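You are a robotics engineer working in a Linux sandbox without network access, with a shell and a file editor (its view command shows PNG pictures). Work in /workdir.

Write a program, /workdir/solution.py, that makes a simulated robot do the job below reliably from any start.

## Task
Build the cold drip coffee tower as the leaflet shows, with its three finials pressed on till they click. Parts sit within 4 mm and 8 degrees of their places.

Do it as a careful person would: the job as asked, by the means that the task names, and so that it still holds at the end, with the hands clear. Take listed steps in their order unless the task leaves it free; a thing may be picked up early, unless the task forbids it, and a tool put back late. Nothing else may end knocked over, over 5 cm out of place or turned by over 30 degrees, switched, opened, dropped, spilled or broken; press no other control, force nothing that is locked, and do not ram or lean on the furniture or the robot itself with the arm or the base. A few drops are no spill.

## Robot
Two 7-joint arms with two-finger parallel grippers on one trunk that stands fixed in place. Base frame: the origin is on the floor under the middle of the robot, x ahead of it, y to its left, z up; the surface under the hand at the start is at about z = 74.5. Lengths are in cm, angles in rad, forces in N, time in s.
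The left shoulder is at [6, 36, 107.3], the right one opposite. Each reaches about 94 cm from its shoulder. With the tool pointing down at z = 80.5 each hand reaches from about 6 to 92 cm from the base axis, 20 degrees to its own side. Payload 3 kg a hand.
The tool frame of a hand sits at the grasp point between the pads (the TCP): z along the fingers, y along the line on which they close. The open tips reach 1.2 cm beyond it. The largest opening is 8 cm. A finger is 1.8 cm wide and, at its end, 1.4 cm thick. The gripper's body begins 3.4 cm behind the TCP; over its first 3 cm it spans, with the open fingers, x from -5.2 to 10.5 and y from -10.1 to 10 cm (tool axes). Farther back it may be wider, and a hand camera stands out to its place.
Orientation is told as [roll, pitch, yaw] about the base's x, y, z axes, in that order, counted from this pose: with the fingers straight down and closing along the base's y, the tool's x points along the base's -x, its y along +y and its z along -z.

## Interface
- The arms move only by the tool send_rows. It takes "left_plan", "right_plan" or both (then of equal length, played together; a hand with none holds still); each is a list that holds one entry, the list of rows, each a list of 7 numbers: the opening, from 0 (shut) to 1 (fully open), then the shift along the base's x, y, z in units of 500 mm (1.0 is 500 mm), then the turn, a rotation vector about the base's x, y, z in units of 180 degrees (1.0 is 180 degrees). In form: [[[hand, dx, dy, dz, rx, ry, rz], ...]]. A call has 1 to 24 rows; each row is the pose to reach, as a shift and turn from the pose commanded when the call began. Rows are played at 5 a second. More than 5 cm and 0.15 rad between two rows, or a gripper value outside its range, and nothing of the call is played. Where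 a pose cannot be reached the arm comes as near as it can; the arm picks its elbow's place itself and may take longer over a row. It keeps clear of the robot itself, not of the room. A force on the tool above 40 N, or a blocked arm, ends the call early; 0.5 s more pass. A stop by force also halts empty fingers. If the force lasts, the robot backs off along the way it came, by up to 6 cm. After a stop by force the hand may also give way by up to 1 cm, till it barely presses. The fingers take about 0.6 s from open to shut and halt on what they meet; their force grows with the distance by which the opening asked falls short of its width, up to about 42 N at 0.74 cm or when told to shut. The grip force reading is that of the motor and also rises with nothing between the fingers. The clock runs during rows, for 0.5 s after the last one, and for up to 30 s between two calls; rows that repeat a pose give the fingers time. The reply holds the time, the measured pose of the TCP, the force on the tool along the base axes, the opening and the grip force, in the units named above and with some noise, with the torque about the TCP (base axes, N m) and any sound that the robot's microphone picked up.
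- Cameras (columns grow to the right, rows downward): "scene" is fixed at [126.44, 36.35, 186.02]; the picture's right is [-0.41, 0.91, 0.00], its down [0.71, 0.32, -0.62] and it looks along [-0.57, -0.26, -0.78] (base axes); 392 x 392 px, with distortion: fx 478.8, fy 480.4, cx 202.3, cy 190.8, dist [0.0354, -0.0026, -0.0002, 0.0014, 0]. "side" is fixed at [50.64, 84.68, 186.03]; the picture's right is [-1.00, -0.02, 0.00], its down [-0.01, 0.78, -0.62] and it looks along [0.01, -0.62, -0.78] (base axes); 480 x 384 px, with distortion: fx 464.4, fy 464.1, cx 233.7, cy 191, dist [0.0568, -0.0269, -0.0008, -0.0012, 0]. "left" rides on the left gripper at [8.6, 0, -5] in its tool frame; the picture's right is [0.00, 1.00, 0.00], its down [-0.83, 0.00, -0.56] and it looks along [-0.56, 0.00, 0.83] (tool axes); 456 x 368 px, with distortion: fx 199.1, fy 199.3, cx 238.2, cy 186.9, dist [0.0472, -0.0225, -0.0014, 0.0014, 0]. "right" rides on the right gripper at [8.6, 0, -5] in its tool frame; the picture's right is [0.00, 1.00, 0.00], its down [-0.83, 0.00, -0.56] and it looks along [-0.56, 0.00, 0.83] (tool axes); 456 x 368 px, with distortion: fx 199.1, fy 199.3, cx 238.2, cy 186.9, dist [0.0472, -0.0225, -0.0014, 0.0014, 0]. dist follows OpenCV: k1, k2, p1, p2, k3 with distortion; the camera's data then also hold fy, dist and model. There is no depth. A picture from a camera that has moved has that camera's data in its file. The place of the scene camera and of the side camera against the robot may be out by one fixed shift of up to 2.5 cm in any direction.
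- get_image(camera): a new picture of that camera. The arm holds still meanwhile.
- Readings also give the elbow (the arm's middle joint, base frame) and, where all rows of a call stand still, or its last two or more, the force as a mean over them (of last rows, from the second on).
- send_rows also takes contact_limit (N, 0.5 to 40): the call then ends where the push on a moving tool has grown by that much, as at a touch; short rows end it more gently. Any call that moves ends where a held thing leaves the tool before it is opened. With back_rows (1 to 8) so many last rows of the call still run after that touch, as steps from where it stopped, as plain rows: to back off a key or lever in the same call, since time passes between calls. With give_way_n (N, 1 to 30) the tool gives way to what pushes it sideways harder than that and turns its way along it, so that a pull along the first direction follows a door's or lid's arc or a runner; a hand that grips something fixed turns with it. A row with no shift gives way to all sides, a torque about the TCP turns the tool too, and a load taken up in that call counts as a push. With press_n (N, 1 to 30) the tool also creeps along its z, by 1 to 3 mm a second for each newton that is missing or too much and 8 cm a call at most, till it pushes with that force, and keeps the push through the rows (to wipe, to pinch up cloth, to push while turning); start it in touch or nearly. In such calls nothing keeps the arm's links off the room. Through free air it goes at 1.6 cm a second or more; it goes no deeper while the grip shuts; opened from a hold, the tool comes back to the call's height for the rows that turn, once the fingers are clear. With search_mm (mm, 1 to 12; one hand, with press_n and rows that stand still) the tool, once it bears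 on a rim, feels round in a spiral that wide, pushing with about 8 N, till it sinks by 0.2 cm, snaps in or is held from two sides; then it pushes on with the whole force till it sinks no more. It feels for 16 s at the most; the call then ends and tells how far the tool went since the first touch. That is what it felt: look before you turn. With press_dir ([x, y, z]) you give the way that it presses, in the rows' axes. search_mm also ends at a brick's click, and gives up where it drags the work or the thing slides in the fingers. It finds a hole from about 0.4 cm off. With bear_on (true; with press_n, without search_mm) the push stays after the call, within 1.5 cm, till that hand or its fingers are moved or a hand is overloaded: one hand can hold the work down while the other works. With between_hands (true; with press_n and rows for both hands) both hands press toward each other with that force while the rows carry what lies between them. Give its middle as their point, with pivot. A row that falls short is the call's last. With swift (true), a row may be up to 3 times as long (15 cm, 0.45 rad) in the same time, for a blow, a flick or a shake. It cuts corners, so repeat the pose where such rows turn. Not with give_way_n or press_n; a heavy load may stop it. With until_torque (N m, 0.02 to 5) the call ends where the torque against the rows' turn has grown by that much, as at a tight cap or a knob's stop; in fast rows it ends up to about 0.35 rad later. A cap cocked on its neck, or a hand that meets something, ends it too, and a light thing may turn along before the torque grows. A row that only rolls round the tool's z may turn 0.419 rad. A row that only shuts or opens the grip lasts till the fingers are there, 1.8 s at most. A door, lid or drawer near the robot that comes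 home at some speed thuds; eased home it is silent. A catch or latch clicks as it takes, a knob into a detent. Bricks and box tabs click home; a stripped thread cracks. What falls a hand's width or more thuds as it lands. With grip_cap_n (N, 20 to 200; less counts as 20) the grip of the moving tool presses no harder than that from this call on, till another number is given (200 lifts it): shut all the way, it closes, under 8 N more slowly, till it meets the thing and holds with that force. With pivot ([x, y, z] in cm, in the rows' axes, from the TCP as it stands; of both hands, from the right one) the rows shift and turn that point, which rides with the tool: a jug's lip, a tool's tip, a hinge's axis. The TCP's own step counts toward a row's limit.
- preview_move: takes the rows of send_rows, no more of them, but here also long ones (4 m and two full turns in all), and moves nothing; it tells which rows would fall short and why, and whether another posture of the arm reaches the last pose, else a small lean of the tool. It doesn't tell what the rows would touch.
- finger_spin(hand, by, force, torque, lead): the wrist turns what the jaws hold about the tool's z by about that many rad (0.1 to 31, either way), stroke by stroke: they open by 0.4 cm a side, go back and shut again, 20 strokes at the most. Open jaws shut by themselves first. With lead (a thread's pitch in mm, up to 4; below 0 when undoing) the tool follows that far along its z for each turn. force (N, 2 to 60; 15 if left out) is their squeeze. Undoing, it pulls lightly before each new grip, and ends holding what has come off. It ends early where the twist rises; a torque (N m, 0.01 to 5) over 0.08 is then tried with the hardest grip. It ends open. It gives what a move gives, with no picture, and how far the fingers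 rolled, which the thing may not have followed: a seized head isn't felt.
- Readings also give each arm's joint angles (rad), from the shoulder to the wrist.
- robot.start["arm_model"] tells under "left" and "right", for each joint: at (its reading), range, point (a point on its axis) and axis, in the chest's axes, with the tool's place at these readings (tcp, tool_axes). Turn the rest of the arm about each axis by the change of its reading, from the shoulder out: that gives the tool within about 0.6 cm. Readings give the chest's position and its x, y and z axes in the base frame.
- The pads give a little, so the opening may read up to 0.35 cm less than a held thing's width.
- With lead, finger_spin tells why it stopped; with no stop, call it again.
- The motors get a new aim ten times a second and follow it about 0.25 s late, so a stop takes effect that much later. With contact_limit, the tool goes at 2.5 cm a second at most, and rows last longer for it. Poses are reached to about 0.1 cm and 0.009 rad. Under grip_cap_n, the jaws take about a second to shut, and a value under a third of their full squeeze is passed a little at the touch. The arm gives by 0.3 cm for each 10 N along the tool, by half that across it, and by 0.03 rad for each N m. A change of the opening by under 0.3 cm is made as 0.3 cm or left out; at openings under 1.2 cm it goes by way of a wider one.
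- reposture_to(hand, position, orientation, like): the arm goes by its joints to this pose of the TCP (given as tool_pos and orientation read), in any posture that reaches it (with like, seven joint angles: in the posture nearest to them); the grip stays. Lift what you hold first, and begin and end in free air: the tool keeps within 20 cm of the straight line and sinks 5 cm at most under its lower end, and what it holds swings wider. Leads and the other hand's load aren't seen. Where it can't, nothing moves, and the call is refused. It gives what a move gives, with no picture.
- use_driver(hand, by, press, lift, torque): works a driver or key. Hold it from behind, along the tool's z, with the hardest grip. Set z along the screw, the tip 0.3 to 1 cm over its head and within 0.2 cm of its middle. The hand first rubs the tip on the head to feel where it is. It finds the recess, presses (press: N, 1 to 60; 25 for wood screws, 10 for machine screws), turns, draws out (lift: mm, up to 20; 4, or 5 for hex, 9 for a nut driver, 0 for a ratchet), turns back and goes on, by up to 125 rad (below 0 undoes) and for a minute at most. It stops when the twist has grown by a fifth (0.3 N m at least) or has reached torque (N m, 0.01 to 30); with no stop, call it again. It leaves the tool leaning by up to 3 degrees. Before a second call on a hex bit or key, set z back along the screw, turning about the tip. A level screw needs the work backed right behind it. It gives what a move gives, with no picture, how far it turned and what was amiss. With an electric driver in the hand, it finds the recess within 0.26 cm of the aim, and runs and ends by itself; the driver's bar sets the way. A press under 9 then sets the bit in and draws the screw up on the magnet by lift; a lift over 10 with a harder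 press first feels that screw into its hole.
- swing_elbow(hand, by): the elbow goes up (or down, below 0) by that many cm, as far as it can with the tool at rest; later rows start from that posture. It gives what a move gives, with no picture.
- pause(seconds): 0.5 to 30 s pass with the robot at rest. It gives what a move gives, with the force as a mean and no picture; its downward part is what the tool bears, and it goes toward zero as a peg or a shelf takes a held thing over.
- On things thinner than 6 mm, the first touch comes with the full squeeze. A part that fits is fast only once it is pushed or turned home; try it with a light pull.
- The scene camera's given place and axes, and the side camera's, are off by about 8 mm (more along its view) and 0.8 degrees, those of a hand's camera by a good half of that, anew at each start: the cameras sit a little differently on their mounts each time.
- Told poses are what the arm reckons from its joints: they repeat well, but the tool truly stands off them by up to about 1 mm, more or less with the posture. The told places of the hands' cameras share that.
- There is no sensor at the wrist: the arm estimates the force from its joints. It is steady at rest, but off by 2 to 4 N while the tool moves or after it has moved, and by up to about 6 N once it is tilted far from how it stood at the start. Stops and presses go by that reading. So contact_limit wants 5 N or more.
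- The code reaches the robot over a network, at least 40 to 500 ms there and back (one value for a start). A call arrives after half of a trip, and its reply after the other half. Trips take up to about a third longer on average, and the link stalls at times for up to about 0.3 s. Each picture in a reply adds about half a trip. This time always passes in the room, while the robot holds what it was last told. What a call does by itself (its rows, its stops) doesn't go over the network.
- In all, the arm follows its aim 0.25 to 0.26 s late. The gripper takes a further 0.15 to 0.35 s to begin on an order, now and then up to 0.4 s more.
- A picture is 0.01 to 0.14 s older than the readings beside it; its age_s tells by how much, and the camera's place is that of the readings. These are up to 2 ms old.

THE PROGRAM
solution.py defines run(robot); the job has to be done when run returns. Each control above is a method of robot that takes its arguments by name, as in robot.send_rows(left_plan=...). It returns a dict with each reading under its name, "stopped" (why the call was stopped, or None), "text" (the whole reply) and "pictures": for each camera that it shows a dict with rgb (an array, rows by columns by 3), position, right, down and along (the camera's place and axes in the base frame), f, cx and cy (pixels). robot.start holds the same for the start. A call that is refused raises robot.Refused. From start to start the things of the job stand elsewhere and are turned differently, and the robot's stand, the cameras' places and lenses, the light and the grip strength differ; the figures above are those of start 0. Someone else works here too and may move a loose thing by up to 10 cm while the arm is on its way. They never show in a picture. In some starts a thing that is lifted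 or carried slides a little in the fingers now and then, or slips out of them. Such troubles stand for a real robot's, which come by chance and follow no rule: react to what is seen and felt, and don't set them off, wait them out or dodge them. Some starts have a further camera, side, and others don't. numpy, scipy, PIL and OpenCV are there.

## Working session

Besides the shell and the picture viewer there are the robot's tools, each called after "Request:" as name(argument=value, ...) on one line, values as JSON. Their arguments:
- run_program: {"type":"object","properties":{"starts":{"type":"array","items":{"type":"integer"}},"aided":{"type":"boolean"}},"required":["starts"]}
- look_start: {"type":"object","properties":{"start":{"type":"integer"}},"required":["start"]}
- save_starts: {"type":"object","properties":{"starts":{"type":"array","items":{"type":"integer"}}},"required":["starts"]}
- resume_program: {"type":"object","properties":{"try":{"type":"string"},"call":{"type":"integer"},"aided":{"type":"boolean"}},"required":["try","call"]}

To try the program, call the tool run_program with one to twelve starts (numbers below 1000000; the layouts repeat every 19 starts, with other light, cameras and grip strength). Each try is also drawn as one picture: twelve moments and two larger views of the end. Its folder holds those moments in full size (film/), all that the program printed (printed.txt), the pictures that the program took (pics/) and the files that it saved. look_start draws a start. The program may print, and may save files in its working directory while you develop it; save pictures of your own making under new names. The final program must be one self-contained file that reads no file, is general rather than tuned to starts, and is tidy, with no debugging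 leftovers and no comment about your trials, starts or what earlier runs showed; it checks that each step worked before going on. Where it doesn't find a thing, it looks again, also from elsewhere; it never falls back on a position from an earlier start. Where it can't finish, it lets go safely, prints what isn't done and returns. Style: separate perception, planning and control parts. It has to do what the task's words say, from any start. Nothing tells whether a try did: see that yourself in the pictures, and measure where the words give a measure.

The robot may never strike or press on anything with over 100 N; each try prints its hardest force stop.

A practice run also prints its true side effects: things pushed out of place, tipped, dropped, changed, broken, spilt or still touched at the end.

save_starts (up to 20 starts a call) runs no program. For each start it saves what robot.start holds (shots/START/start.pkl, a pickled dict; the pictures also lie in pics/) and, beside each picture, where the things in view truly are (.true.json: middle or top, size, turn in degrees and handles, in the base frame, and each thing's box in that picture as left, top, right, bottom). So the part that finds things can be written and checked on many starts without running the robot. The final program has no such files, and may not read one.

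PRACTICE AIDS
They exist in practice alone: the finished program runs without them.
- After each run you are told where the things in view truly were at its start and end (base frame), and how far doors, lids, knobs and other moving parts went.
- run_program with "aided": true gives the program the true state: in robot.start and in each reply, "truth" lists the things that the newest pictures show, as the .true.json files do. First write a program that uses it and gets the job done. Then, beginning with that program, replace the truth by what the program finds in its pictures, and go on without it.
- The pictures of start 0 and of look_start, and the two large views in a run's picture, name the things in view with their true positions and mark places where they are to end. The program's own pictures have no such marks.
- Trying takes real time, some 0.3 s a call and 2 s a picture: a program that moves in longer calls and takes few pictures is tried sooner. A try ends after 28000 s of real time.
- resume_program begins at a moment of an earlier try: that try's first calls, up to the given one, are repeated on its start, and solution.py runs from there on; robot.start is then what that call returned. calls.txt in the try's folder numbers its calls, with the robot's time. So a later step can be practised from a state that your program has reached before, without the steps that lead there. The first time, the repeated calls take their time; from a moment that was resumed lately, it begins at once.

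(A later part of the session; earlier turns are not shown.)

Request:
run_program(starts=[112,113,114,115,116,117,118,119,120,121,122,123])

```text
start 112: the program ran to its end; ended at 1202 s after 757 calls; force stops 0; side effects: none; picture: runs/038_start112/film.png
truly, at the start (base frame, cm): drip tower base middle [57.5, 4.5, 76.3], turned -126.0 degrees; drip carafe middle [63.7, 23.3, 79.3], turned -58.0 degrees; short tower post middle [73.6, 32.6, 81.8], turned -90.0 degrees; long tower post middle [73.0, -13.0, 82.4], turned -90.0 degrees; short tower post middle [73.6, 28.1, 81.8], turned -90.0 degrees; long tower post middle [73.0, -17.5, 82.4], turned -90.0 degrees; short tower post middle [73.5, 23.6, 81.8], turned -90.0 degrees; long tower post middle [73.0, -22.0, 82.4], turned -90.0 degrees; tower deck middle [57.1, 39.9, 77.1], turned -90.0 degrees; tower deck middle [56.5, -29.2, 77.1], turned -90.0 degrees; grounds glass middle [82.2, 49.2, 77.3], turned 119.0 degrees; filter stone middle [51.8, 24.4, 79.1], turned 92.0 degrees; water flask middle [76.7, -36.9, 80.4], turned 159.0 degrees; flask lid middle [64.5, -15.5, 77.0], turned -90.0 degrees; finial middle [58.2, -18.1, 76.5], turned -40.0 degrees; finial middle [52.9, -10.9, 76.5], turned 119.0 degrees
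truly, at the end (base frame, cm): drip tower base middle [57.5, 4.5, 76.3], turned -126.0 degrees; drip carafe middle [57.5, 4.5, 80.5], turned -55.0 degrees; short tower post middle [51.9, 2.0, 83.0], turned -47.0 degrees; long tower post middle [62.5, 1.0, 94.9], turned -89.0 degrees; short tower post middle [62.6, 0.9, 83.0], turned -32.0 degrees; long tower post middle [51.9, 2.0, 94.9], turned -57.0 degrees; short tower post middle [58.1, 10.7, 83.0], turned -105.0 degrees; long tower post middle [58.1, 10.7, 94.9], turned -66.0 degrees; tower deck middle [57.5, 4.6, 100.6], turned -126.0 degrees; tower deck middle [57.6, 4.5, 87.6], turned 114.0 degrees; grounds glass middle [57.6, 4.5, 89.8], turned 143.0 degrees; filter stone middle [57.6, 4.5, 92.0], turned 91.0 degrees; water flask middle [57.6, 4.7, 102.9], turned 166.0 degrees; flask lid middle [57.6, 4.7, 109.5], turned -93.0 degrees; finial middle [51.9, 2.0, 102.1], turned -40.0 degrees; finial middle [62.5, 1.0, 102.1], turned 120.0 degrees
Trying again: the deck slipped out of the right hand
The tower is built.

start 113: the program ran to its end; ended at 1293 s after 747 calls; force stops 0; side effects: none; picture: runs/038_start113/film.png
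truly, at the start (base frame, cm): drip tower base middle [49.8, 16.0, 76.3], turned -97.0 degrees; drip carafe middle [50.8, 31.5, 79.3], turned -75.0 degrees; short tower post middle [60.5, 42.2, 81.8], turned -93.0 degrees; long tower post middle [65.6, -4.6, 82.4], turned -96.0 degrees; short tower post middle [60.3, 37.7, 81.8], turned -93.0 degrees; long tower post middle [65.1, -9.1, 82.4], turned -96.0 degrees; short tower post middle [60.1, 33.2, 81.8], turned -93.0 degrees; long tower post middle [64.7, -13.6, 82.4], turned -96.0 degrees; tower deck middle [44.3, 50.1, 77.1], turned -93.0 degrees; tower deck middle [47.5, -19.0, 77.1], turned -96.0 degrees; grounds glass middle [63.5, 48.3, 79.9], turned -83.0 degrees; filter stone middle [42.3, 29.5, 78.6], turned 94.0 degrees; water flask middle [75.7, -28.6, 77.5], turned -114.0 degrees; flask lid middle [56.9, -6.2, 77.0], turned -96.0 degrees; finial middle [45.8, 5.0, 75.5], turned -179.0 degrees; finial middle [44.5, -4.9, 76.5], turned 98.0 degrees
truly, at the end (base frame, cm): drip tower base middle [49.8, 16.0, 76.3], turned -97.0 degrees; drip carafe middle [49.7, 16.0, 80.5], turned -70.0 degrees; short tower post middle [55.9, 15.3, 83.1], turned -142.0 degrees; long tower post middle [46.2, 11.1, 95.0], turned -97.0 degrees; short tower post middle [46.1, 11.1, 83.1], turned -123.0 degrees; long tower post middle [47.3, 21.7, 94.9], turned -87.0 degrees; short tower post middle [47.3, 21.7, 83.0], turned -91.0 degrees; long tower post middle [55.9, 15.3, 95.0], turned -99.0 degrees; tower deck middle [49.9, 16.1, 100.6], turned -97.0 degrees; tower deck middle [49.8, 16.1, 87.6], turned -97.0 degrees; grounds glass middle [49.9, 16.1, 89.8], turned -91.0 degrees; filter stone middle [49.9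, 16.1, 92.0], turned 92.0 degrees; water flask middle [50.0, 16.1, 102.9], turned -81.0 degrees; flask lid middle [49.9, 16.0, 109.5], turned -98.0 degrees; finial middle [56.0, 15.3, 102.1], turned 75.0 degrees; finial middle [47.3, 21.7, 102.1], turned 97.0 degrees
The tower is built.

start 114: the program ran to its end; ended at 1215 s after 781 calls; force stops 0; side effects: none; picture: runs/038_start114/film.png
truly, at the start (base frame, cm): drip tower base middle [44.1, 3.4, 76.3], turned 85.0 degrees; drip carafe middle [51.9, 23.2, 79.3], turned -86.0 degrees; short tower post middle [62.9, 30.4, 81.8], turned -86.0 degrees; long tower post middle [63.0, -14.3, 82.4], turned -96.0 degrees; short tower post middle [63.2, 25.9, 81.8], turned -86.0 degrees; long tower post middle [62.5, -18.8, 82.4], turned -96.0 degrees; short tower post middle [63.5, 21.4, 81.8], turned -86.0 degrees; long tower post middle [62.0, -23.2, 82.4], turned -96.0 degrees; tower deck middle [46.0, 36.5, 77.1], turned -86.0 degrees; tower deck middle [44.8, -28.6, 77.1], turned -96.0 degrees; grounds glass middle [74.6, 38.3, 77.3], turned 104.0 degrees; filter stone middle [36.3, 23.6, 78.6], turned 28.0 degrees; water flask middle [65.1, -33.0, 80.4], turned 3.0 degrees; flask lid middle [54.3, -15.8, 77.0], turned -96.0 degrees; finial middle [46.0, -10.5, 76.5], turned -60.0 degrees; finial middle [41.7, -16.2, 76.5], turned -90.0 degrees
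truly, at the end (base frame, cm): drip tower base middle [44.1, 3.4, 76.3], turned 85.0 degrees; drip carafe middle [44.1, 3.4, 80.5], turned -120.0 degrees; short tower post middle [46.7, -2.2, 83.0], turned -105.0 degrees; long tower post middle [46.7, -2.2, 94.9], turned -96.0 degrees; short tower post middle [37.9, 4.0, 83.0], turned -35.0 degrees; long tower post middle [37.8, 4.0, 94.9], turned -90.0 degrees; short tower post middle [47.6, 8.5, 83.0], turned -122.0 degrees; long tower post middle [47.7, 8.5, 94.9], turned -95.0 degrees; tower deck middle [44.1, 3.4, 100.6], turned -35.0 degrees; tower deck middle [44.1, 3.4, 87.6], turned 85.0 degrees; grounds glass middle [44.0, 3.4, 89.8], turned 173.0 degrees; filter stone middle [44.1, 3.5, 92.0], turned 34.0 degrees; water flask middle [44.1, 3.4, 102.9], turned 7.0 degrees; flask lid middle [44.1, 3.4, 109.5], turned -87.0 degrees; finial middle [37.8, 4.0, 102.1], turned -61.0 degrees; finial middle [47.6, 8.5, 102.1], turned -89.0 degrees
Trying again: the deck slipped out of the left hand
Trying again: the lid slipped out of the right hand
The tower is built.

start 115: the program ran to its end; ended at 1112 s after 769 calls; force stops 0; side effects: none; picture: runs/038_start115/film.png
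truly, at the start (base frame, cm): drip tower base middle [54.8, 3.6, 76.3], turned -102.0 degrees; drip carafe middle [61.8, 18.6, 79.0], turned 179.0 degrees; short tower post middle [69.5, 31.6, 81.8], turned -89.0 degrees; long tower post middle [67.2, -12.4, 82.4], turned -85.0 degrees; short tower post middle [69.6, 27.1, 81.8], turned -89.0 degrees; long tower post middle [67.6, -16.9, 82.4], turned -85.0 degrees; short tower post middle [69.6, 22.6, 81.8], turned -89.0 degrees; long tower post middle [68.1, -21.4, 82.4], turned -85.0 degrees; tower deck middle [53.0, 38.6, 77.1], turned -89.0 degrees; tower deck middle [52.3, -30.1, 77.1], turned -85.0 degrees; grounds glass middle [69.5, 56.1, 77.3], turned -173.0 degrees; filter stone middle [46.8, 18.2, 78.7], turned -141.0 degrees; water flask middle [73.7, -34.6, 80.4], turned 88.0 degrees; flask lid middle [59.0, -15.7, 77.0], turned -85.0 degrees; finial middle [46.3, -12.1, 76.5], turned 38.0 degrees; finial middle [44.6, -19.5, 76.5], turned -107.0 degrees
truly, at the end (base frame, cm): drip tower base middle [54.8, 3.6, 76.3], turned -102.0 degrees; drip carafe middle [54.9, 3.6, 80.5], turned -168.0 degrees; short tower post middle [50.7, -1.1, 83.0], turned 179.0 degrees; long tower post middle [50.7, -1.1, 94.9], turned -90.0 degrees; short tower post middle [60.9, 2.4, 83.0], turned -8.0 degrees; long tower post middle [60.9, 2.4, 94.9], turned -101.0 degrees; short tower post middle [52.8, 9.5, 83.0], turned -85.0 degrees; long tower post middle [52.8, 9.5, 94.9], turned -37.0 degrees; tower deck middle [54.8, 3.6, 100.6], turned -101.0 degrees; tower deck middle [54.9, 3.6, 87.6], turned -101.0 degrees; grounds glass middle [54.9, 3.7, 89.8], turned 149.0 degrees; filter stone middle [54.9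, 3.7, 92.0], turned -138.0 degrees; water flask middle [54.9, 3.7, 102.9], turned 95.0 degrees; flask lid middle [54.9, 3.7, 109.5], turned -86.0 degrees; finial middle [50.7, -1.1, 102.1], turned 38.0 degrees; finial middle [52.8, 9.5, 102.1], turned -23.0 degrees
Trying again: the finial slipped out of the right hand
The tower is built.

start 116: the program ran to its end; ended at 1221 s after 757 calls; force stops 0; side effects: none; picture: runs/038_start116/film.png
truly, at the start (base frame, cm): drip tower base middle [58.6, 0.5, 76.3], turned 79.0 degrees; drip carafe middle [64.7, 18.5, 79.3], turned 161.0 degrees; short tower post middle [74.2, 27.6, 81.8], turned -91.0 degrees; long tower post middle [73.0, -18.0, 82.4], turned -90.0 degrees; short tower post middle [74.1, 23.1, 81.8], turned -91.0 degrees; long tower post middle [73.0, -22.5, 82.4], turned -90.0 degrees; short tower post middle [74.0, 18.6, 81.8], turned -91.0 degrees; long tower post middle [73.0, -27.0, 82.4], turned -90.0 degrees; tower deck middle [57.9, 35.1, 77.1], turned -91.0 degrees; tower deck middle [56.5, -34.2, 77.1], turned -90.0 degrees; grounds glass middle [82.7, 31.0, 77.3], turned -130.0 degrees; filter stone middle [49.3, 23.0, 79.1], turned -15.0 degrees; water flask middle [75.6, -43.4, 80.4], turned 113.0 degrees; flask lid middle [66.3, -19.9, 77.0], turned -153.0 degrees; finial middle [58.1, -22.4, 76.5], turned -4.0 degrees; finial middle [59.8, -14.3, 75.5], turned -92.0 degrees
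truly, at the end (base frame, cm): drip tower base middle [58.6, 0.5, 76.3], turned 79.0 degrees; drip carafe middle [58.6, 0.5, 80.5], turned 144.0 degrees; short tower post middle [60.6, -5.3, 83.0], turned -116.0 degrees; long tower post middle [60.6, -5.3, 94.9], turned -96.0 degrees; short tower post middle [52.5, 1.7, 83.0], turned -30.0 degrees; long tower post middle [52.5, 1.8, 94.9], turned -86.0 degrees; short tower post middle [62.7, 5.1, 83.0], turned -131.0 degrees; long tower post middle [62.7, 5.2, 94.9], turned -94.0 degrees; tower deck middle [58.6, 0.6, 100.6], turned -161.0 degrees; tower deck middle [58.7, 0.5, 87.6], turned -41.0 degrees; grounds glass middle [58.7, 0.4, 89.8], turned -119.0 degrees; filter stone middle [58.7, 0.5, 92.0], turned -15.0 degrees; water flask middle [58.6, 0.7, 102.9], turned 110.0 degrees; flask lid middle [58.6, 0.7, 109.5], turned -148.0 degrees; finial middle [60.6, -5.3, 102.1], turned -3.0 degrees; finial middle [52.5, 1.8, 102.1], turned -87.0 degrees
Trying again: the finial has shifted
Trying again: the finial is not where it was
The tower is built.

start 117: the program ran to its end; ended at 1274 s after 868 calls; force stops 0; side effects: none; picture: runs/038_start117/film.png
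truly, at the start (base frame, cm): drip tower base middle [58.9, -1.2, 76.3], turned -77.0 degrees; drip carafe middle [60.8, 13.9, 79.0], turned 69.0 degrees; short tower post middle [68.0, 27.0, 81.8], turned -90.0 degrees; long tower post middle [68.2, -17.7, 82.4], turned -89.0 degrees; short tower post middle [68.0, 22.5, 81.8], turned -90.0 degrees; long tower post middle [68.3, -22.2, 82.4], turned -89.0 degrees; short tower post middle [68.0, 18.0, 81.8], turned -90.0 degrees; long tower post middle [68.4, -26.7, 82.4], turned -89.0 degrees; tower deck middle [51.5, 34.2, 77.1], turned -90.0 degrees; tower deck middle [52.1, -34.3, 77.1], turned -89.0 degrees; grounds glass middle [75.2, 41.9, 77.7], turned 98.0 degrees; filter stone middle [47.2, 22.9, 79.1], turned -178.0 degrees; water flask middle [82.3, -38.0, 77.5], turned 92.0 degrees; flask lid middle [59.7, -20.4, 77.0], turned -89.0 degrees; finial middle [52.9, -13.5, 75.5], turned -168.0 degrees; finial middle [48.1, -23.2, 76.5], turned -116.0 degrees
truly, at the end (base frame, cm): drip tower base middle [58.9, -1.2, 76.3], turned -77.0 degrees; drip carafe middle [58.9, -1.3, 80.5], turned 57.0 degrees; short tower post middle [57.1, -7.2, 83.0], turned -134.0 degrees; long tower post middle [57.1, -7.2, 94.9], turned -93.0 degrees; short tower post middle [64.9, 0.2, 83.0], turned -142.0 degrees; long tower post middle [64.9, 0.3, 94.9], turned -41.0 degrees; short tower post middle [54.7, 3.3, 83.0], turned -85.0 degrees; long tower post middle [54.7, 3.4, 94.9], turned -108.0 degrees; tower deck middle [58.9, -1.2, 100.6], turned -77.0 degrees; tower deck middle [58.9, -1.2, 87.6], turned -77.0 degrees; grounds glass middle [59.0, -1.3, 89.8], turned 93.0 degrees; filter stone middle [59.1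, -1.3, 92.0], turned -178.0 degrees; water flask middle [58.9, -1.2, 102.9], turned 46.0 degrees; flask lid middle [59.0, -1.3, 109.5], turned -88.0 degrees; finial middle [57.1, -7.2, 102.1], turned -96.0 degrees; finial middle [54.7, 3.4, 102.1], turned -116.0 degrees
Trying again: the lid has been moved
Trying again: the long post slipped out of the right hand
Trying again: a finial has not clicked
Trying again: the finial slipped out of the right hand
The tower is built.

start 118: the program ran to its end; ended at 1183 s after 754 calls; force stops 0; side effects: none; picture: runs/038_start118/film.png
truly, at the start (base frame, cm): drip tower base middle [57.9, 5.8, 76.3], turned 63.0 degrees; drip carafe middle [62.7, 26.0, 79.3], turned -112.0 degrees; short tower post middle [71.2, 32.4, 81.8], turned -89.0 degrees; long tower post middle [72.1, -13.3, 82.4], turned -89.0 degrees; short tower post middle [71.3, 27.9, 81.8], turned -89.0 degrees; long tower post middle [72.2, -17.8, 82.4], turned -89.0 degrees; short tower post middle [71.4, 23.4, 81.8], turned -89.0 degrees; long tower post middle [72.3, -22.3, 82.4], turned -89.0 degrees; tower deck middle [54.5, 39.2, 77.1], turned -89.0 degrees; tower deck middle [56.0, -29.9, 77.1], turned -89.0 degrees; grounds glass middle [69.4, 43.3, 80.1], turned -89.0 degrees; filter stone middle [50.9, 25.4, 79.1], turned -89.0 degrees; water flask middle [77.5, -29.6, 80.4], turned 100.0 degrees; flask lid middle [64.0, -12.2, 77.0], turned -132.0 degrees; finial middle [57.9, -19.1, 76.5], turned 99.0 degrees; finial middle [56.4, -15.3, 76.5], turned -3.0 degrees
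truly, at the end (base frame, cm): drip tower base middle [57.9, 5.8, 76.3], turned 63.0 degrees; drip carafe middle [58.0, 5.7, 80.5], turned -142.0 degrees; short tower post middle [63.1, 9.1, 83.0], turned -163.0 degrees; long tower post middle [58.4, -0.4, 95.0], turned -93.0 degrees; short tower post middle [58.4, -0.4, 83.1], turned -84.0 degrees; long tower post middle [52.4, 8.6, 94.9], turned -92.0 degrees; short tower post middle [52.4, 8.5, 83.0], turned -80.0 degrees; long tower post middle [63.1, 9.1, 94.9], turned -122.0 degrees; tower deck middle [58.0, 5.7, 87.6], turned -57.0 degrees; tower deck middle [58.0, 5.8, 100.6], turned -57.0 degrees; grounds glass middle [58.0, 5.7, 89.8], turned -84.0 degrees; filter stone middle [58.0, 5.6, 92.0], turned -88.0 degrees; water flask middle [58.0, 5.8, 102.9], turned 96.0 degrees; flask lid middle [58.0, 5.8, 109.5], turned -132.0 degrees; finial middle [52.4, 8.6, 102.1], turned 99.0 degrees; finial middle [58.4, -0.4, 102.1], turned -4.0 degrees
The tower is built.

start 119: the program ran to its end; ended at 1421 s after 766 calls; force stops 0; side effects: none; picture: runs/038_start119/film.png
truly, at the start (base frame, cm): drip tower base middle [50.7, 9.9, 76.3], turned 75.0 degrees; drip carafe middle [48.9, 30.9, 79.3], turned -90.0 degrees; short tower post middle [63.0, 37.0, 81.8], turned -92.0 degrees; long tower post middle [64.1, -8.8, 82.4], turned -93.0 degrees; short tower post middle [63.0, 32.5, 81.8], turned -90.0 degrees; long tower post middle [63.8, -13.3, 82.4], turned -93.0 degrees; short tower post middle [63.0, 28.0, 81.8], turned -90.0 degrees; long tower post middle [63.6, -17.8, 82.4], turned -93.0 degrees; tower deck middle [46.5, 44.2, 77.1], turned -90.0 degrees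; tower deck middle [46.7, -24.1, 77.1], turned -93.0 degrees; grounds glass middle [77.2, 43.9, 77.3], turned 34.0 degrees; filter stone middle [67.5, 54.2, 78.6], turned 61.0 degrees; water flask middle [59.0, -34.7, 80.4], turned -167.0 degrees; flask lid middle [55.5, -10.9, 77.0], turned -93.0 degrees; finial middle [42.8, -7.7, 76.5], turned 127.0 degrees; finial middle [57.0, -3.6, 75.5], turned 164.0 degrees
truly, at the end (base frame, cm): drip tower base middle [50.5, 10.0, 76.3], turned 77.0 degrees; drip carafe middle [50.5, 9.9, 80.5], turned -88.0 degrees; short tower post middle [44.5, 11.4, 83.0], turned -91.0 degrees; long tower post middle [52.3, 4.1, 94.9], turned -93.0 degrees; short tower post middle [54.7, 14.5, 83.0], turned -107.0 degrees; long tower post middle [44.4, 11.4, 94.9], turned -86.0 degrees; short tower post middle [52.3, 4.0, 83.0], turned -94.0 degrees; long tower post middle [54.7, 14.5, 94.9], turned -103.0 degrees; tower deck middle [50.5, 10.0, 100.6], turned -163.0 degrees; tower deck middle [50.4, 10.0, 87.6], turned 77.0 degrees; grounds glass middle [50.4, 10.0, 89.8], turned -67.0 degrees; filter stone middle [50.4, 10.1, 92.0], turned 54.0 degrees; water flask middle [50.4, 10.0, 102.9], turned -168.0 degrees; flask lid middle [50.4, 10.1, 109.5], turned -96.0 degrees; finial middle [52.3, 4.1, 102.1], turned 127.0 degrees; finial middle [44.4, 11.4, 102.1], turned 158.0 degrees
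The tower is built.

start 120: the program ran to its end; ended at 1267 s after 733 calls; force stops 0; side effects: none; picture: runs/038_start120/film.png
truly, at the start (base frame, cm): drip tower base middle [56.6, 11.7, 76.3], turned 27.0 degrees; drip carafe middle [57.7, 30.4, 79.3], turned 34.0 degrees; short tower post middle [65.8, 36.8, 81.8], turned -92.0 degrees; long tower post middle [68.0, -8.0, 82.4], turned -90.0 degrees; short tower post middle [65.7, 32.3, 81.8], turned -92.0 degrees; long tower post middle [68.0, -12.5, 82.4], turned -90.0 degrees; short tower post middle [65.5, 27.8, 81.8], turned -92.0 degrees; long tower post middle [68.0, -17.0, 82.4], turned -90.0 degrees; tower deck middle [49.6, 44.6, 77.1], turned -92.0 degrees; tower deck middle [51.5, -24.2, 77.1], turned -90.0 degrees; grounds glass middle [69.7, 59.9, 77.3], turned -17.0 degrees; filter stone middle [48.3, 30.3, 79.1], turned 159.0 degrees; water flask middle [81.6, -20.3, 77.5], turned 99.0 degrees; flask lid middle [59.5, -10.5, 77.0], turned -90.0 degrees; finial middle [52.0, -8.0, 76.5], turned -90.0 degrees; finial middle [52.9, -12.5, 76.5], turned -114.0 degrees
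truly, at the end (base frame, cm): drip tower base middle [56.6, 11.7, 76.3], turned 27.0 degrees; drip carafe middle [56.6, 11.7, 80.5], turned 1.0 degrees; short tower post middle [62.9, 11.3, 83.0], turned -55.0 degrees; long tower post middle [53.3, 6.4, 94.9], turned -88.0 degrees; short tower post middle [53.3, 6.4, 83.0], turned -123.0 degrees; long tower post middle [62.9, 11.3, 95.0], turned -91.0 degrees; short tower post middle [53.8, 17.2, 83.0], turned -93.0 degrees; long tower post middle [53.8, 17.2, 94.9], turned -39.0 degrees; tower deck middle [56.7, 11.7, 87.6], turned -93.0 degrees; tower deck middle [56.7, 11.6, 100.6], turned -93.0 degrees; grounds glass middle [56.8, 11.7, 89.8], turned 45.0 degrees; filter stone middle [56.8, 11.7, 92.0], turned 161.0 degrees; water flask middle [56.7, 11.6, 102.9], turned 134.0 degrees; flask lid middle [56.7, 11.6, 109.5], turned -85.0 degrees; finial middle [53.8, 17.2, 102.1], turned -90.0 degrees; finial middle [62.9, 11.3, 102.1], turned -114.0 degrees
The tower is built.

start 121: the program ran to its end; ended at 1264 s after 730 calls; force stops 0; side effects: none; picture: runs/038_start121/film.png
truly, at the start (base frame, cm): drip tower base middle [46.5, 10.6, 76.3], turned -98.0 degrees; drip carafe middle [42.3, 27.3, 79.3], turned 42.0 degrees; short tower post middle [56.5, 35.7, 81.8], turned -99.0 degrees; long tower post middle [58.0, -8.0, 82.4], turned -90.0 degrees; short tower post middle [55.8, 31.3, 81.8], turned -99.0 degrees; long tower post middle [58.0, -12.5, 82.4], turned -90.0 degrees; short tower post middle [55.1, 26.9, 81.8], turned -99.0 degrees; long tower post middle [58.0, -17.0, 82.4], turned -90.0 degrees; tower deck middle [41.4, 45.5, 77.1], turned -99.0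 degrees; tower deck middle [41.5, -24.2, 77.1], turned -90.0 degrees; grounds glass middle [56.8, 59.2, 77.3], turned -12.0 degrees; filter stone middle [35.2, 32.7, 79.1], turned -99.0 degrees; water flask middle [63.0, -32.2, 80.4], turned 72.0 degrees; flask lid middle [50.3, -7.4, 77.0], turned -116.0 degrees; finial middle [43.5, -10.1, 76.5], turned 145.0 degrees; finial middle [36.1, -13.6, 76.5], turned 130.0 degrees
truly, at the end (base frame, cm): drip tower base middle [46.5, 10.6, 76.3], turned -98.0 degrees; drip carafe middle [46.4, 10.7, 80.5], turned 33.0 degrees; short tower post middle [52.6, 9.8, 83.0], turned -60.0 degrees; long tower post middle [52.7, 9.8, 94.9], turned -83.0 degrees; short tower post middle [44.1, 16.3, 83.0], turned -94.0 degrees; long tower post middle [42.8, 5.7, 94.9], turned -96.0 degrees; short tower post middle [42.7, 5.7, 83.0], turned -125.0 degrees; long tower post middle [44.1, 16.4, 94.9], turned -46.0 degrees; tower deck middle [46.5, 10.6, 87.6], turned -98.0 degrees; tower deck middle [46.5, 10.6, 100.6], turned 142.0 degrees; grounds glass middle [46.6, 10.5, 89.8], turned -26.0 degrees; filter stone middle [46.6, 10.6, 92.0], turned -99.0 degrees; water flask middle [46.5, 10.5, 102.9], turned 76.0 degrees; flask lid middle [46.5, 10.5, 109.5], turned -117.0 degrees; finial middle [52.7, 9.8, 102.1], turned 145.0 degrees; finial middle [44.1, 16.4, 102.1], turned 131.0 degrees
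Trying again: the finial has shifted
Trying again: the finial has been moved
The tower is built.

start 122: the program ran to its end; ended at 1211 s after 749 calls; force stops 0; side effects: none; picture: runs/038_start122/film.png
truly, at the start (base frame, cm): drip tower base middle [37.6, 3.0, 76.3], turned -87.0 degrees; drip carafe middle [41.5, 24.1, 79.3], turned -87.0 degrees; short tower post middle [52.6, 31.2, 81.8], turned -87.0 degrees; long tower post middle [51.6, -13.1, 82.4], turned -91.0 degrees; short tower post middle [52.8, 26.7, 81.8], turned -87.0 degrees; long tower post middle [51.5, -17.6, 82.4], turned -91.0 degrees; short tower post middle [53.1, 22.2, 81.8], turned -87.0 degrees; long tower post middle [51.4, -22.1, 82.4], turned -91.0 degrees; tower deck middle [35.7, 37.4, 77.1], turned -87.0 degrees; tower deck middle [34.7, -28.9, 77.1], turned -91.0 degrees; grounds glass middle [58.6, 38.1, 77.7], turned -5.0 degrees; filter stone middle [32.5, 23.5, 79.1], turned -87.0 degrees; water flask middle [54.9, -28.1, 80.4], turned 72.0 degrees; flask lid middle [44.8, -15.8, 77.0], turned -91.0 degrees; finial middle [28.1, -18.1, 76.5], turned -111.0 degrees; finial middle [29.2, -10.8, 76.5], turned 21.0 degrees
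truly, at the end (base frame, cm): drip tower base middle [37.6, 3.0, 76.3], turned -87.0 degrees; drip carafe middle [37.6, 3.0, 80.5], turned -110.0 degrees; short tower post middle [34.2, 8.2, 83.0], turned -86.0 degrees; long tower post middle [34.8, -2.5, 94.9], turned -86.0 degrees; short tower post middle [34.8, -2.6, 83.0], turned -90.0 degrees; long tower post middle [43.7, 3.4, 94.9], turned -97.0 degrees; short tower post middle [43.8, 3.3, 83.0], turned -53.0 degrees; long tower post middle [34.1, 8.2, 94.9], turned -72.0 degrees; tower deck middle [37.6, 3.0, 87.6], turned -87.0 degrees; tower deck middle [37.6, 3.0, 100.6], turned 154.0 degrees; grounds glass middle [37.7, 3.1, 89.8], turned -98.0 degrees; filter stone middle [37.7, 3.1, 92.0], turned -91.0 degrees; water flask middle [37.6, 3.1, 102.9], turned 80.0 degrees; flask lid middle [37.5, 3.1, 109.5], turned -90.0 degrees; finial middle [34.1, 8.2, 102.1], turned -110.0 degrees; finial middle [34.8, -2.5, 102.1], turned 22.0 degrees
The tower is built.

start 123: the program ran to its end; ended at 1152 s after 732 calls; force stops 0; side effects: none; picture: runs/038_start123/film.png
truly, at the start (base frame, cm): drip tower base middle [39.2, 0.9, 76.3], turned 63.0 degrees; drip carafe middle [43.2, 20.8, 79.3], turned -93.0 degrees; short tower post middle [55.1, 26.6, 81.8], turned -96.0 degrees; long tower post middle [54.9, -17.1, 82.4], turned -94.0 degrees; short tower post middle [54.8, 22.1, 81.8], turned -93.0 degrees; long tower post middle [54.6, -21.6, 82.4], turned -94.0 degrees; short tower post middle [54.6, 17.6, 81.8], turned -93.0 degrees; long tower post middle [54.3, -26.0, 82.4], turned -94.0 degrees; tower deck middle [39.1, 34.8, 77.1], turned -93.0 degrees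; tower deck middle [37.3, -32.1, 77.1], turned -94.0 degrees; grounds glass middle [60.9, 28.1, 77.3], turned 21.0 degrees; filter stone middle [27.9, 21.6, 78.6], turned 172.0 degrees; water flask middle [47.8, -25.4, 78.8], turned 14.0 degrees; flask lid middle [45.9, -17.9, 77.0], turned -95.0 degrees; finial middle [27.3, -19.0, 75.5], turned -158.0 degrees; finial middle [39.5, -17.3, 76.5], turned -127.0 degrees
truly, at the end (base frame, cm): drip tower base middle [39.2, 1.0, 76.3], turned 64.0 degrees; drip carafe middle [39.2, 1.0, 80.5], turned -96.0 degrees; short tower post middle [39.5, -5.2, 83.0], turned -116.0 degrees; long tower post middle [39.6, -5.2, 94.9], turned -96.0 degrees; short tower post middle [33.6, 3.7, 83.0], turned -62.0 degrees; long tower post middle [33.6, 3.8, 94.9], turned -90.0 degrees; short tower post middle [44.3, 4.4, 83.0], turned -153.0 degrees; long tower post middle [44.3, 4.4, 94.9], turned -110.0 degrees; tower deck middle [39.2, 1.0, 87.6], turned -57.0 degrees; tower deck middle [39.2, 1.0, 100.6], turned -57.0 degrees; grounds glass middle [39.1, 1.0, 89.8], turned 51.0 degrees; filter stone middle [39.1, 1.1, 92.0], turned 171.0 degrees; water flask middle [39.2, 1.0, 102.9], turned 47.0 degrees; flask lid middle [39.3, 1.0, 109.5], turned -95.0 degrees; finial middle [44.3, 4.4, 102.1], turned -157.0 degrees; finial middle [39.6, -5.2, 102.1], turned -81.0 degrees
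The tower is built.
```

```bash
cd /workdir && ls runs/038_start117 runs/038_start117/film && python -c "
import cv2; print(cv2.imread('runs/038_start117/film.png').shape)"; cat runs/038_start117/printed.txt; md5sum solution.py runs/038_start117/*.py 2>/dev/null
```

```text
runs/038_start117:
calls.txt
film
film.png
pics
printed.txt
solution.py

runs/038_start117/film:
00_0s.png
01_41s.png
02_101s.png
03_146s.png
04_209s.png
05_296s.png
06_456s.png
07_634s.png
08_827s.png
09_972s.png
10_1137s.png
11_1274s.png
(1000, 1280, 3)
Trying again: the lid has been moved
Trying again: the long post slipped out of the right hand
Trying again: a finial has not clicked
Trying again: the finial slipped out of the right hand
The tower is built.
d35668f083f91d4e738c241373aab708  solution.py
d35668f083f91d4e738c241373aab708  runs/038_start117/solution.py
```

View /workdir/runs/038_start117/film.png

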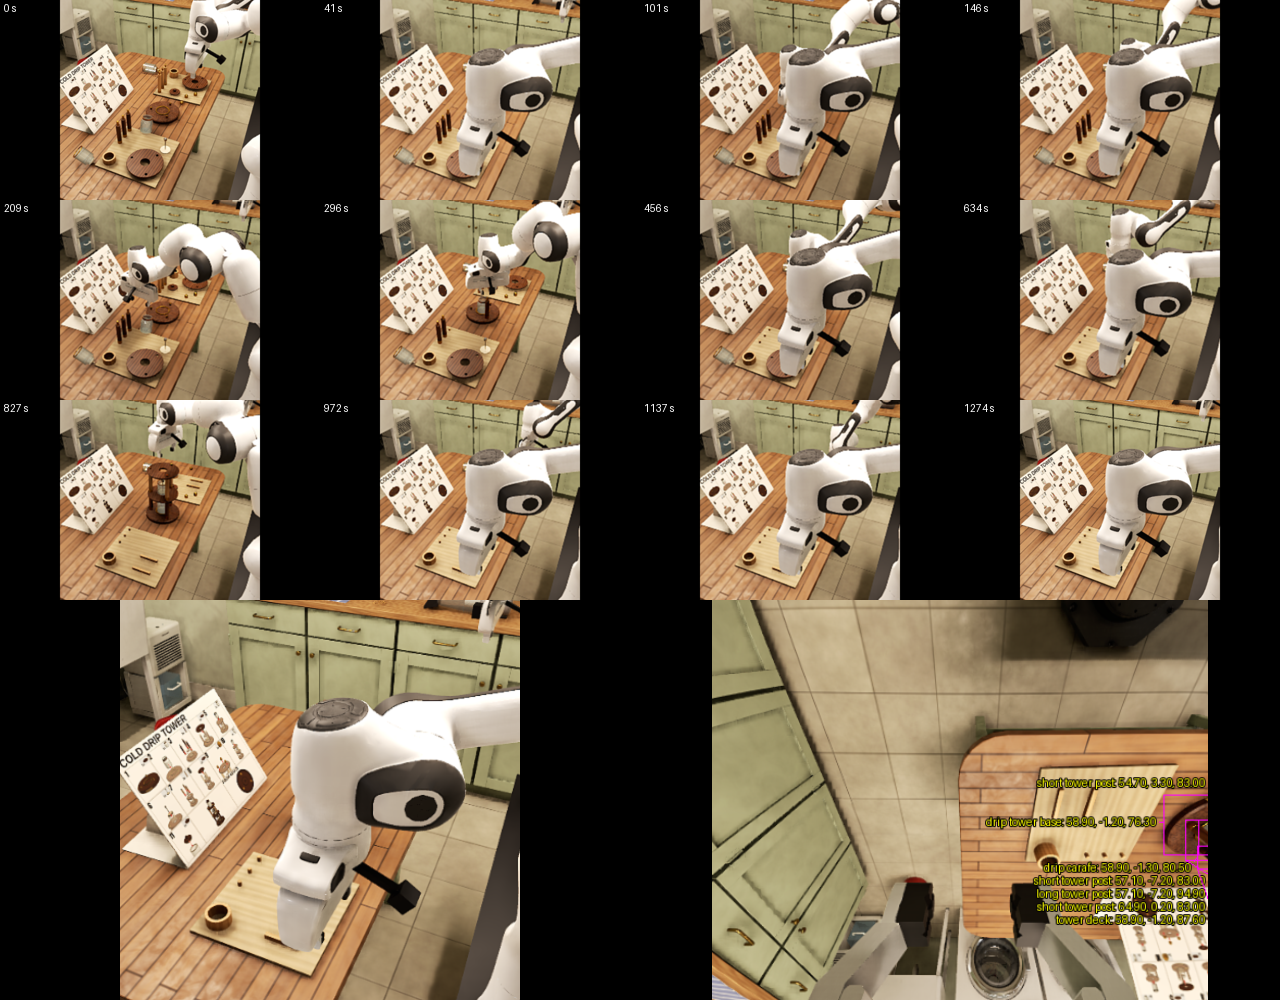

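```bash
cd /workdir && cat > t80.py <<'E'
import glob,os,cv2,sys,numpy as np
rows=[]
for d in sorted(glob.glob(f'runs/{sys.argv[1]}_start*')):
    F=sorted(glob.glob(d+'/pics/*.png'),key=lambda f:int(os.path.basename(f).split('_')[0]))
    im=cv2.imread(F[int(sys.argv[2])]); im=cv2.resize(im,(456,368))[:, 40:436].copy()
    cv2.putText(im,d[-3:],(5,22),0,0.8,(0,255,255),2); rows.append(im)
while len(rows)%4: rows.append(rows[0]*0)
cv2.imwrite('v/ends.png',np.vstack([np.hstack(rows[i:i+4]) for i in range(0,len(rows),4)]))
E
python t80.py 038 -1
```

```text
(no output)
```

View /workdir/v/ends.png

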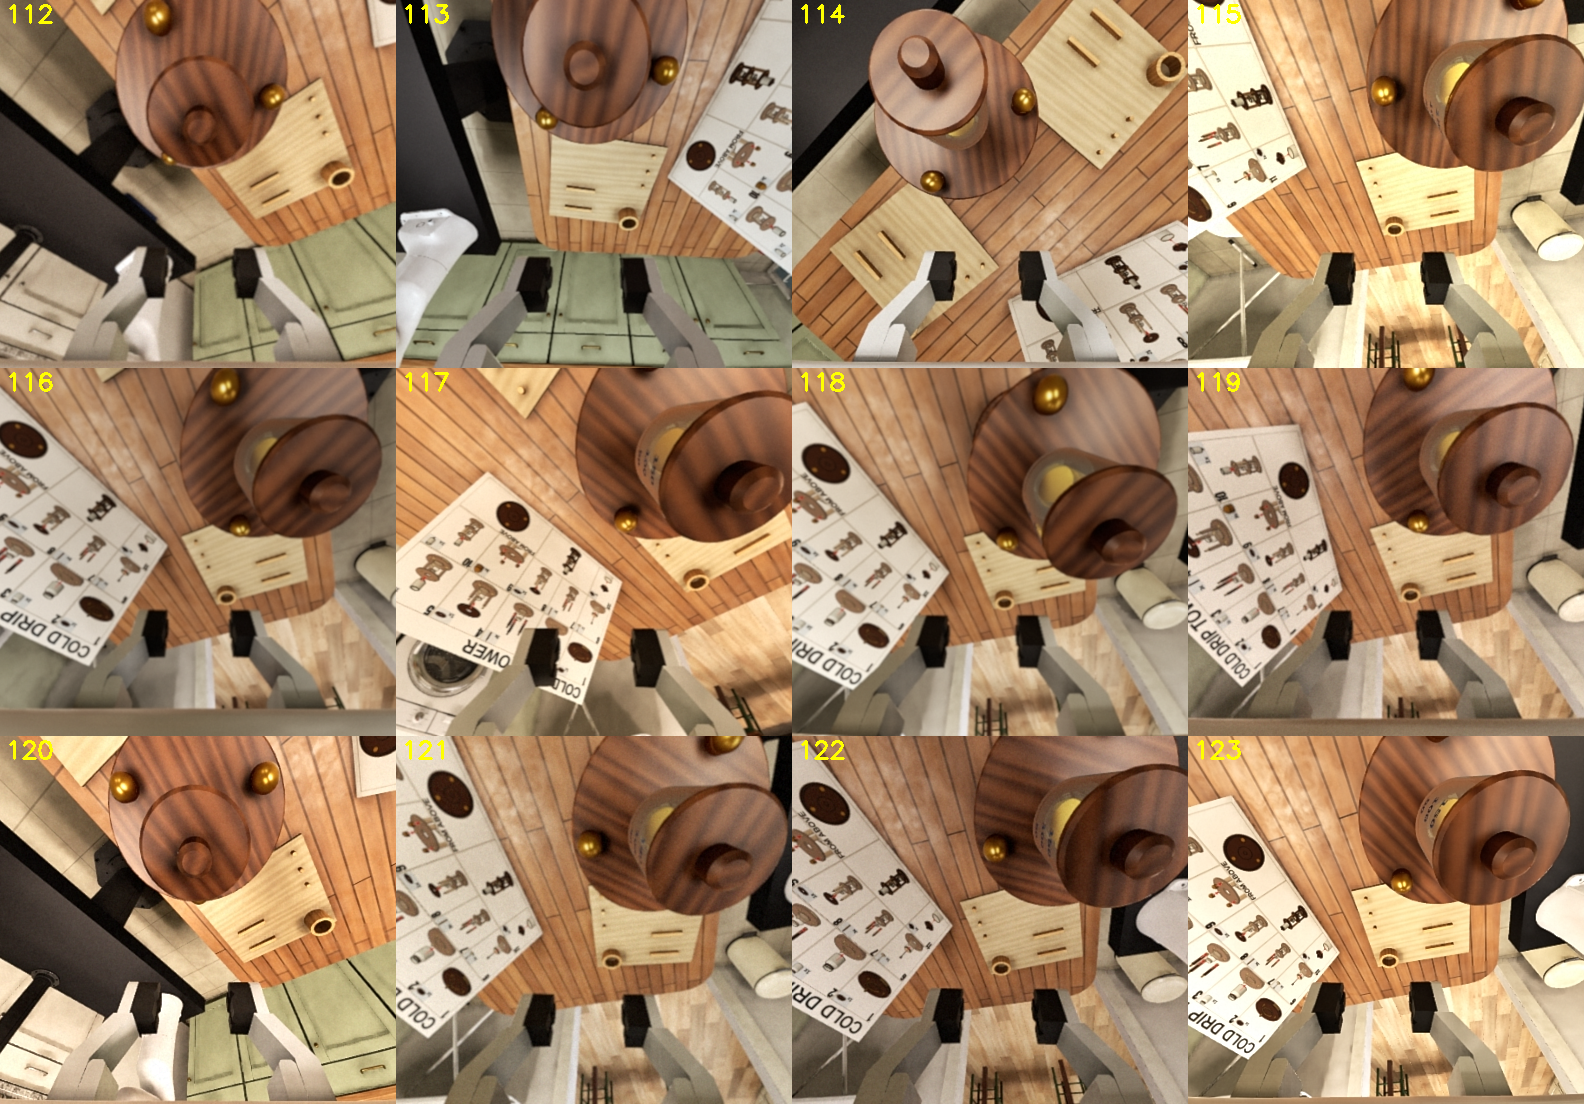

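```bash
cd /workdir && cat > t81.py <<'E'
import glob,os,cv2,sys,numpy as np
rows=[]
for d in sorted(glob.glob(f'runs/{sys.argv[1]}_start*')):
    F=sorted(glob.glob(d+'/pics/*.png'),key=lambda f:int(os.path.basename(f).split('_')[0]))
    best=(-1,None)
    for f in F[-45:]:
        im=cv2.imread(f); h=cv2.cvtColor(im,cv2.COLOR_BGR2HSV)
        mask=((h[...,0]>14)&(h[...,0]<30)&(h[...,1]>190)&(h[...,2]>60)).astype('u1')
        mask=cv2.morphologyEx(mask,cv2.MORPH_CLOSE,np.ones((5,5)))
        n,l,s,c=cv2.connectedComponentsWithStats(mask)
        a=sorted([x[4] for x in s[1:] if 90<x[4]<1500 and .6<x[2]/x[3]<1.6 and x[4]>.45*x[2]*x[3] and x[1]>0])
        sc=(a[-3] if len(a)>=3 else 0)
        if sc>best[0]: best=(sc,f)
    im=cv2.resize(cv2.imread(best[1]),(456,368))[:, 30:426].copy()
    cv2.putText(im,d[-3:]+' '+str(F.index(best[1])-len(F)),(5,360),0,0.8,(0,255,255),2); rows.append(im)
while len(rows)%4: rows.append(rows[0]*0)
cv2.imwrite('v/ends.png',np.vstack([np.hstack(rows[i:i+4]) for i in range(0,len(rows),4)]))
E
python t81.py 038
```

```text
(no output)
```

View /workdir/v/ends.png

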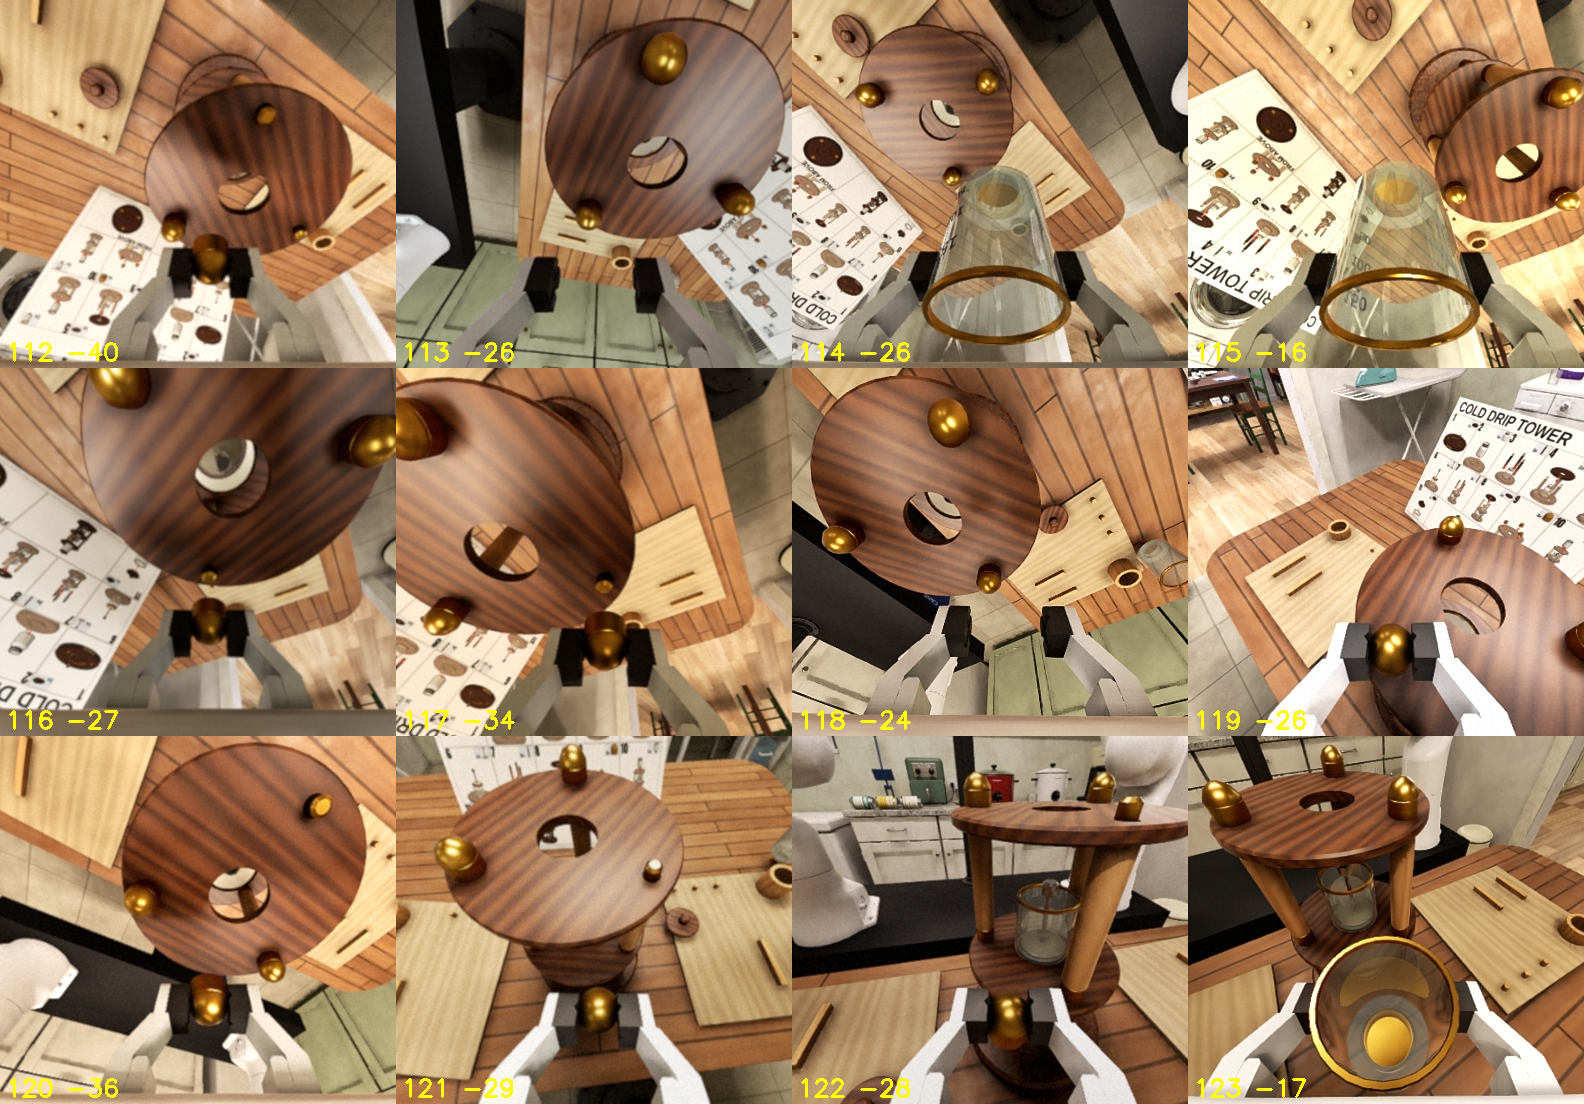

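```bash
cd /workdir && cat > t82.py <<'E'
import glob,os,cv2,sys,numpy as np
rows=[]
for s in sys.argv[2:]:
    d=f'runs/{sys.argv[1]}_start{s}'
    F=sorted(glob.glob(d+'/pics/*.png'),key=lambda f:int(os.path.basename(f).split('_')[0]))
    for k in (-17,-16,-15,-12):
        im=cv2.resize(cv2.imread(F[k]),(304,245)); cv2.putText(im,s,(5,238),0,0.7,(0,255,255),2); rows.append(im)
cv2.imwrite('v/ends.png',np.vstack([np.hstack(rows[i:i+4]) for i in range(0,len(rows),4)]))
E
python t82.py 038 112 116 117 119 120 121 122
```

```text
(no output)
```

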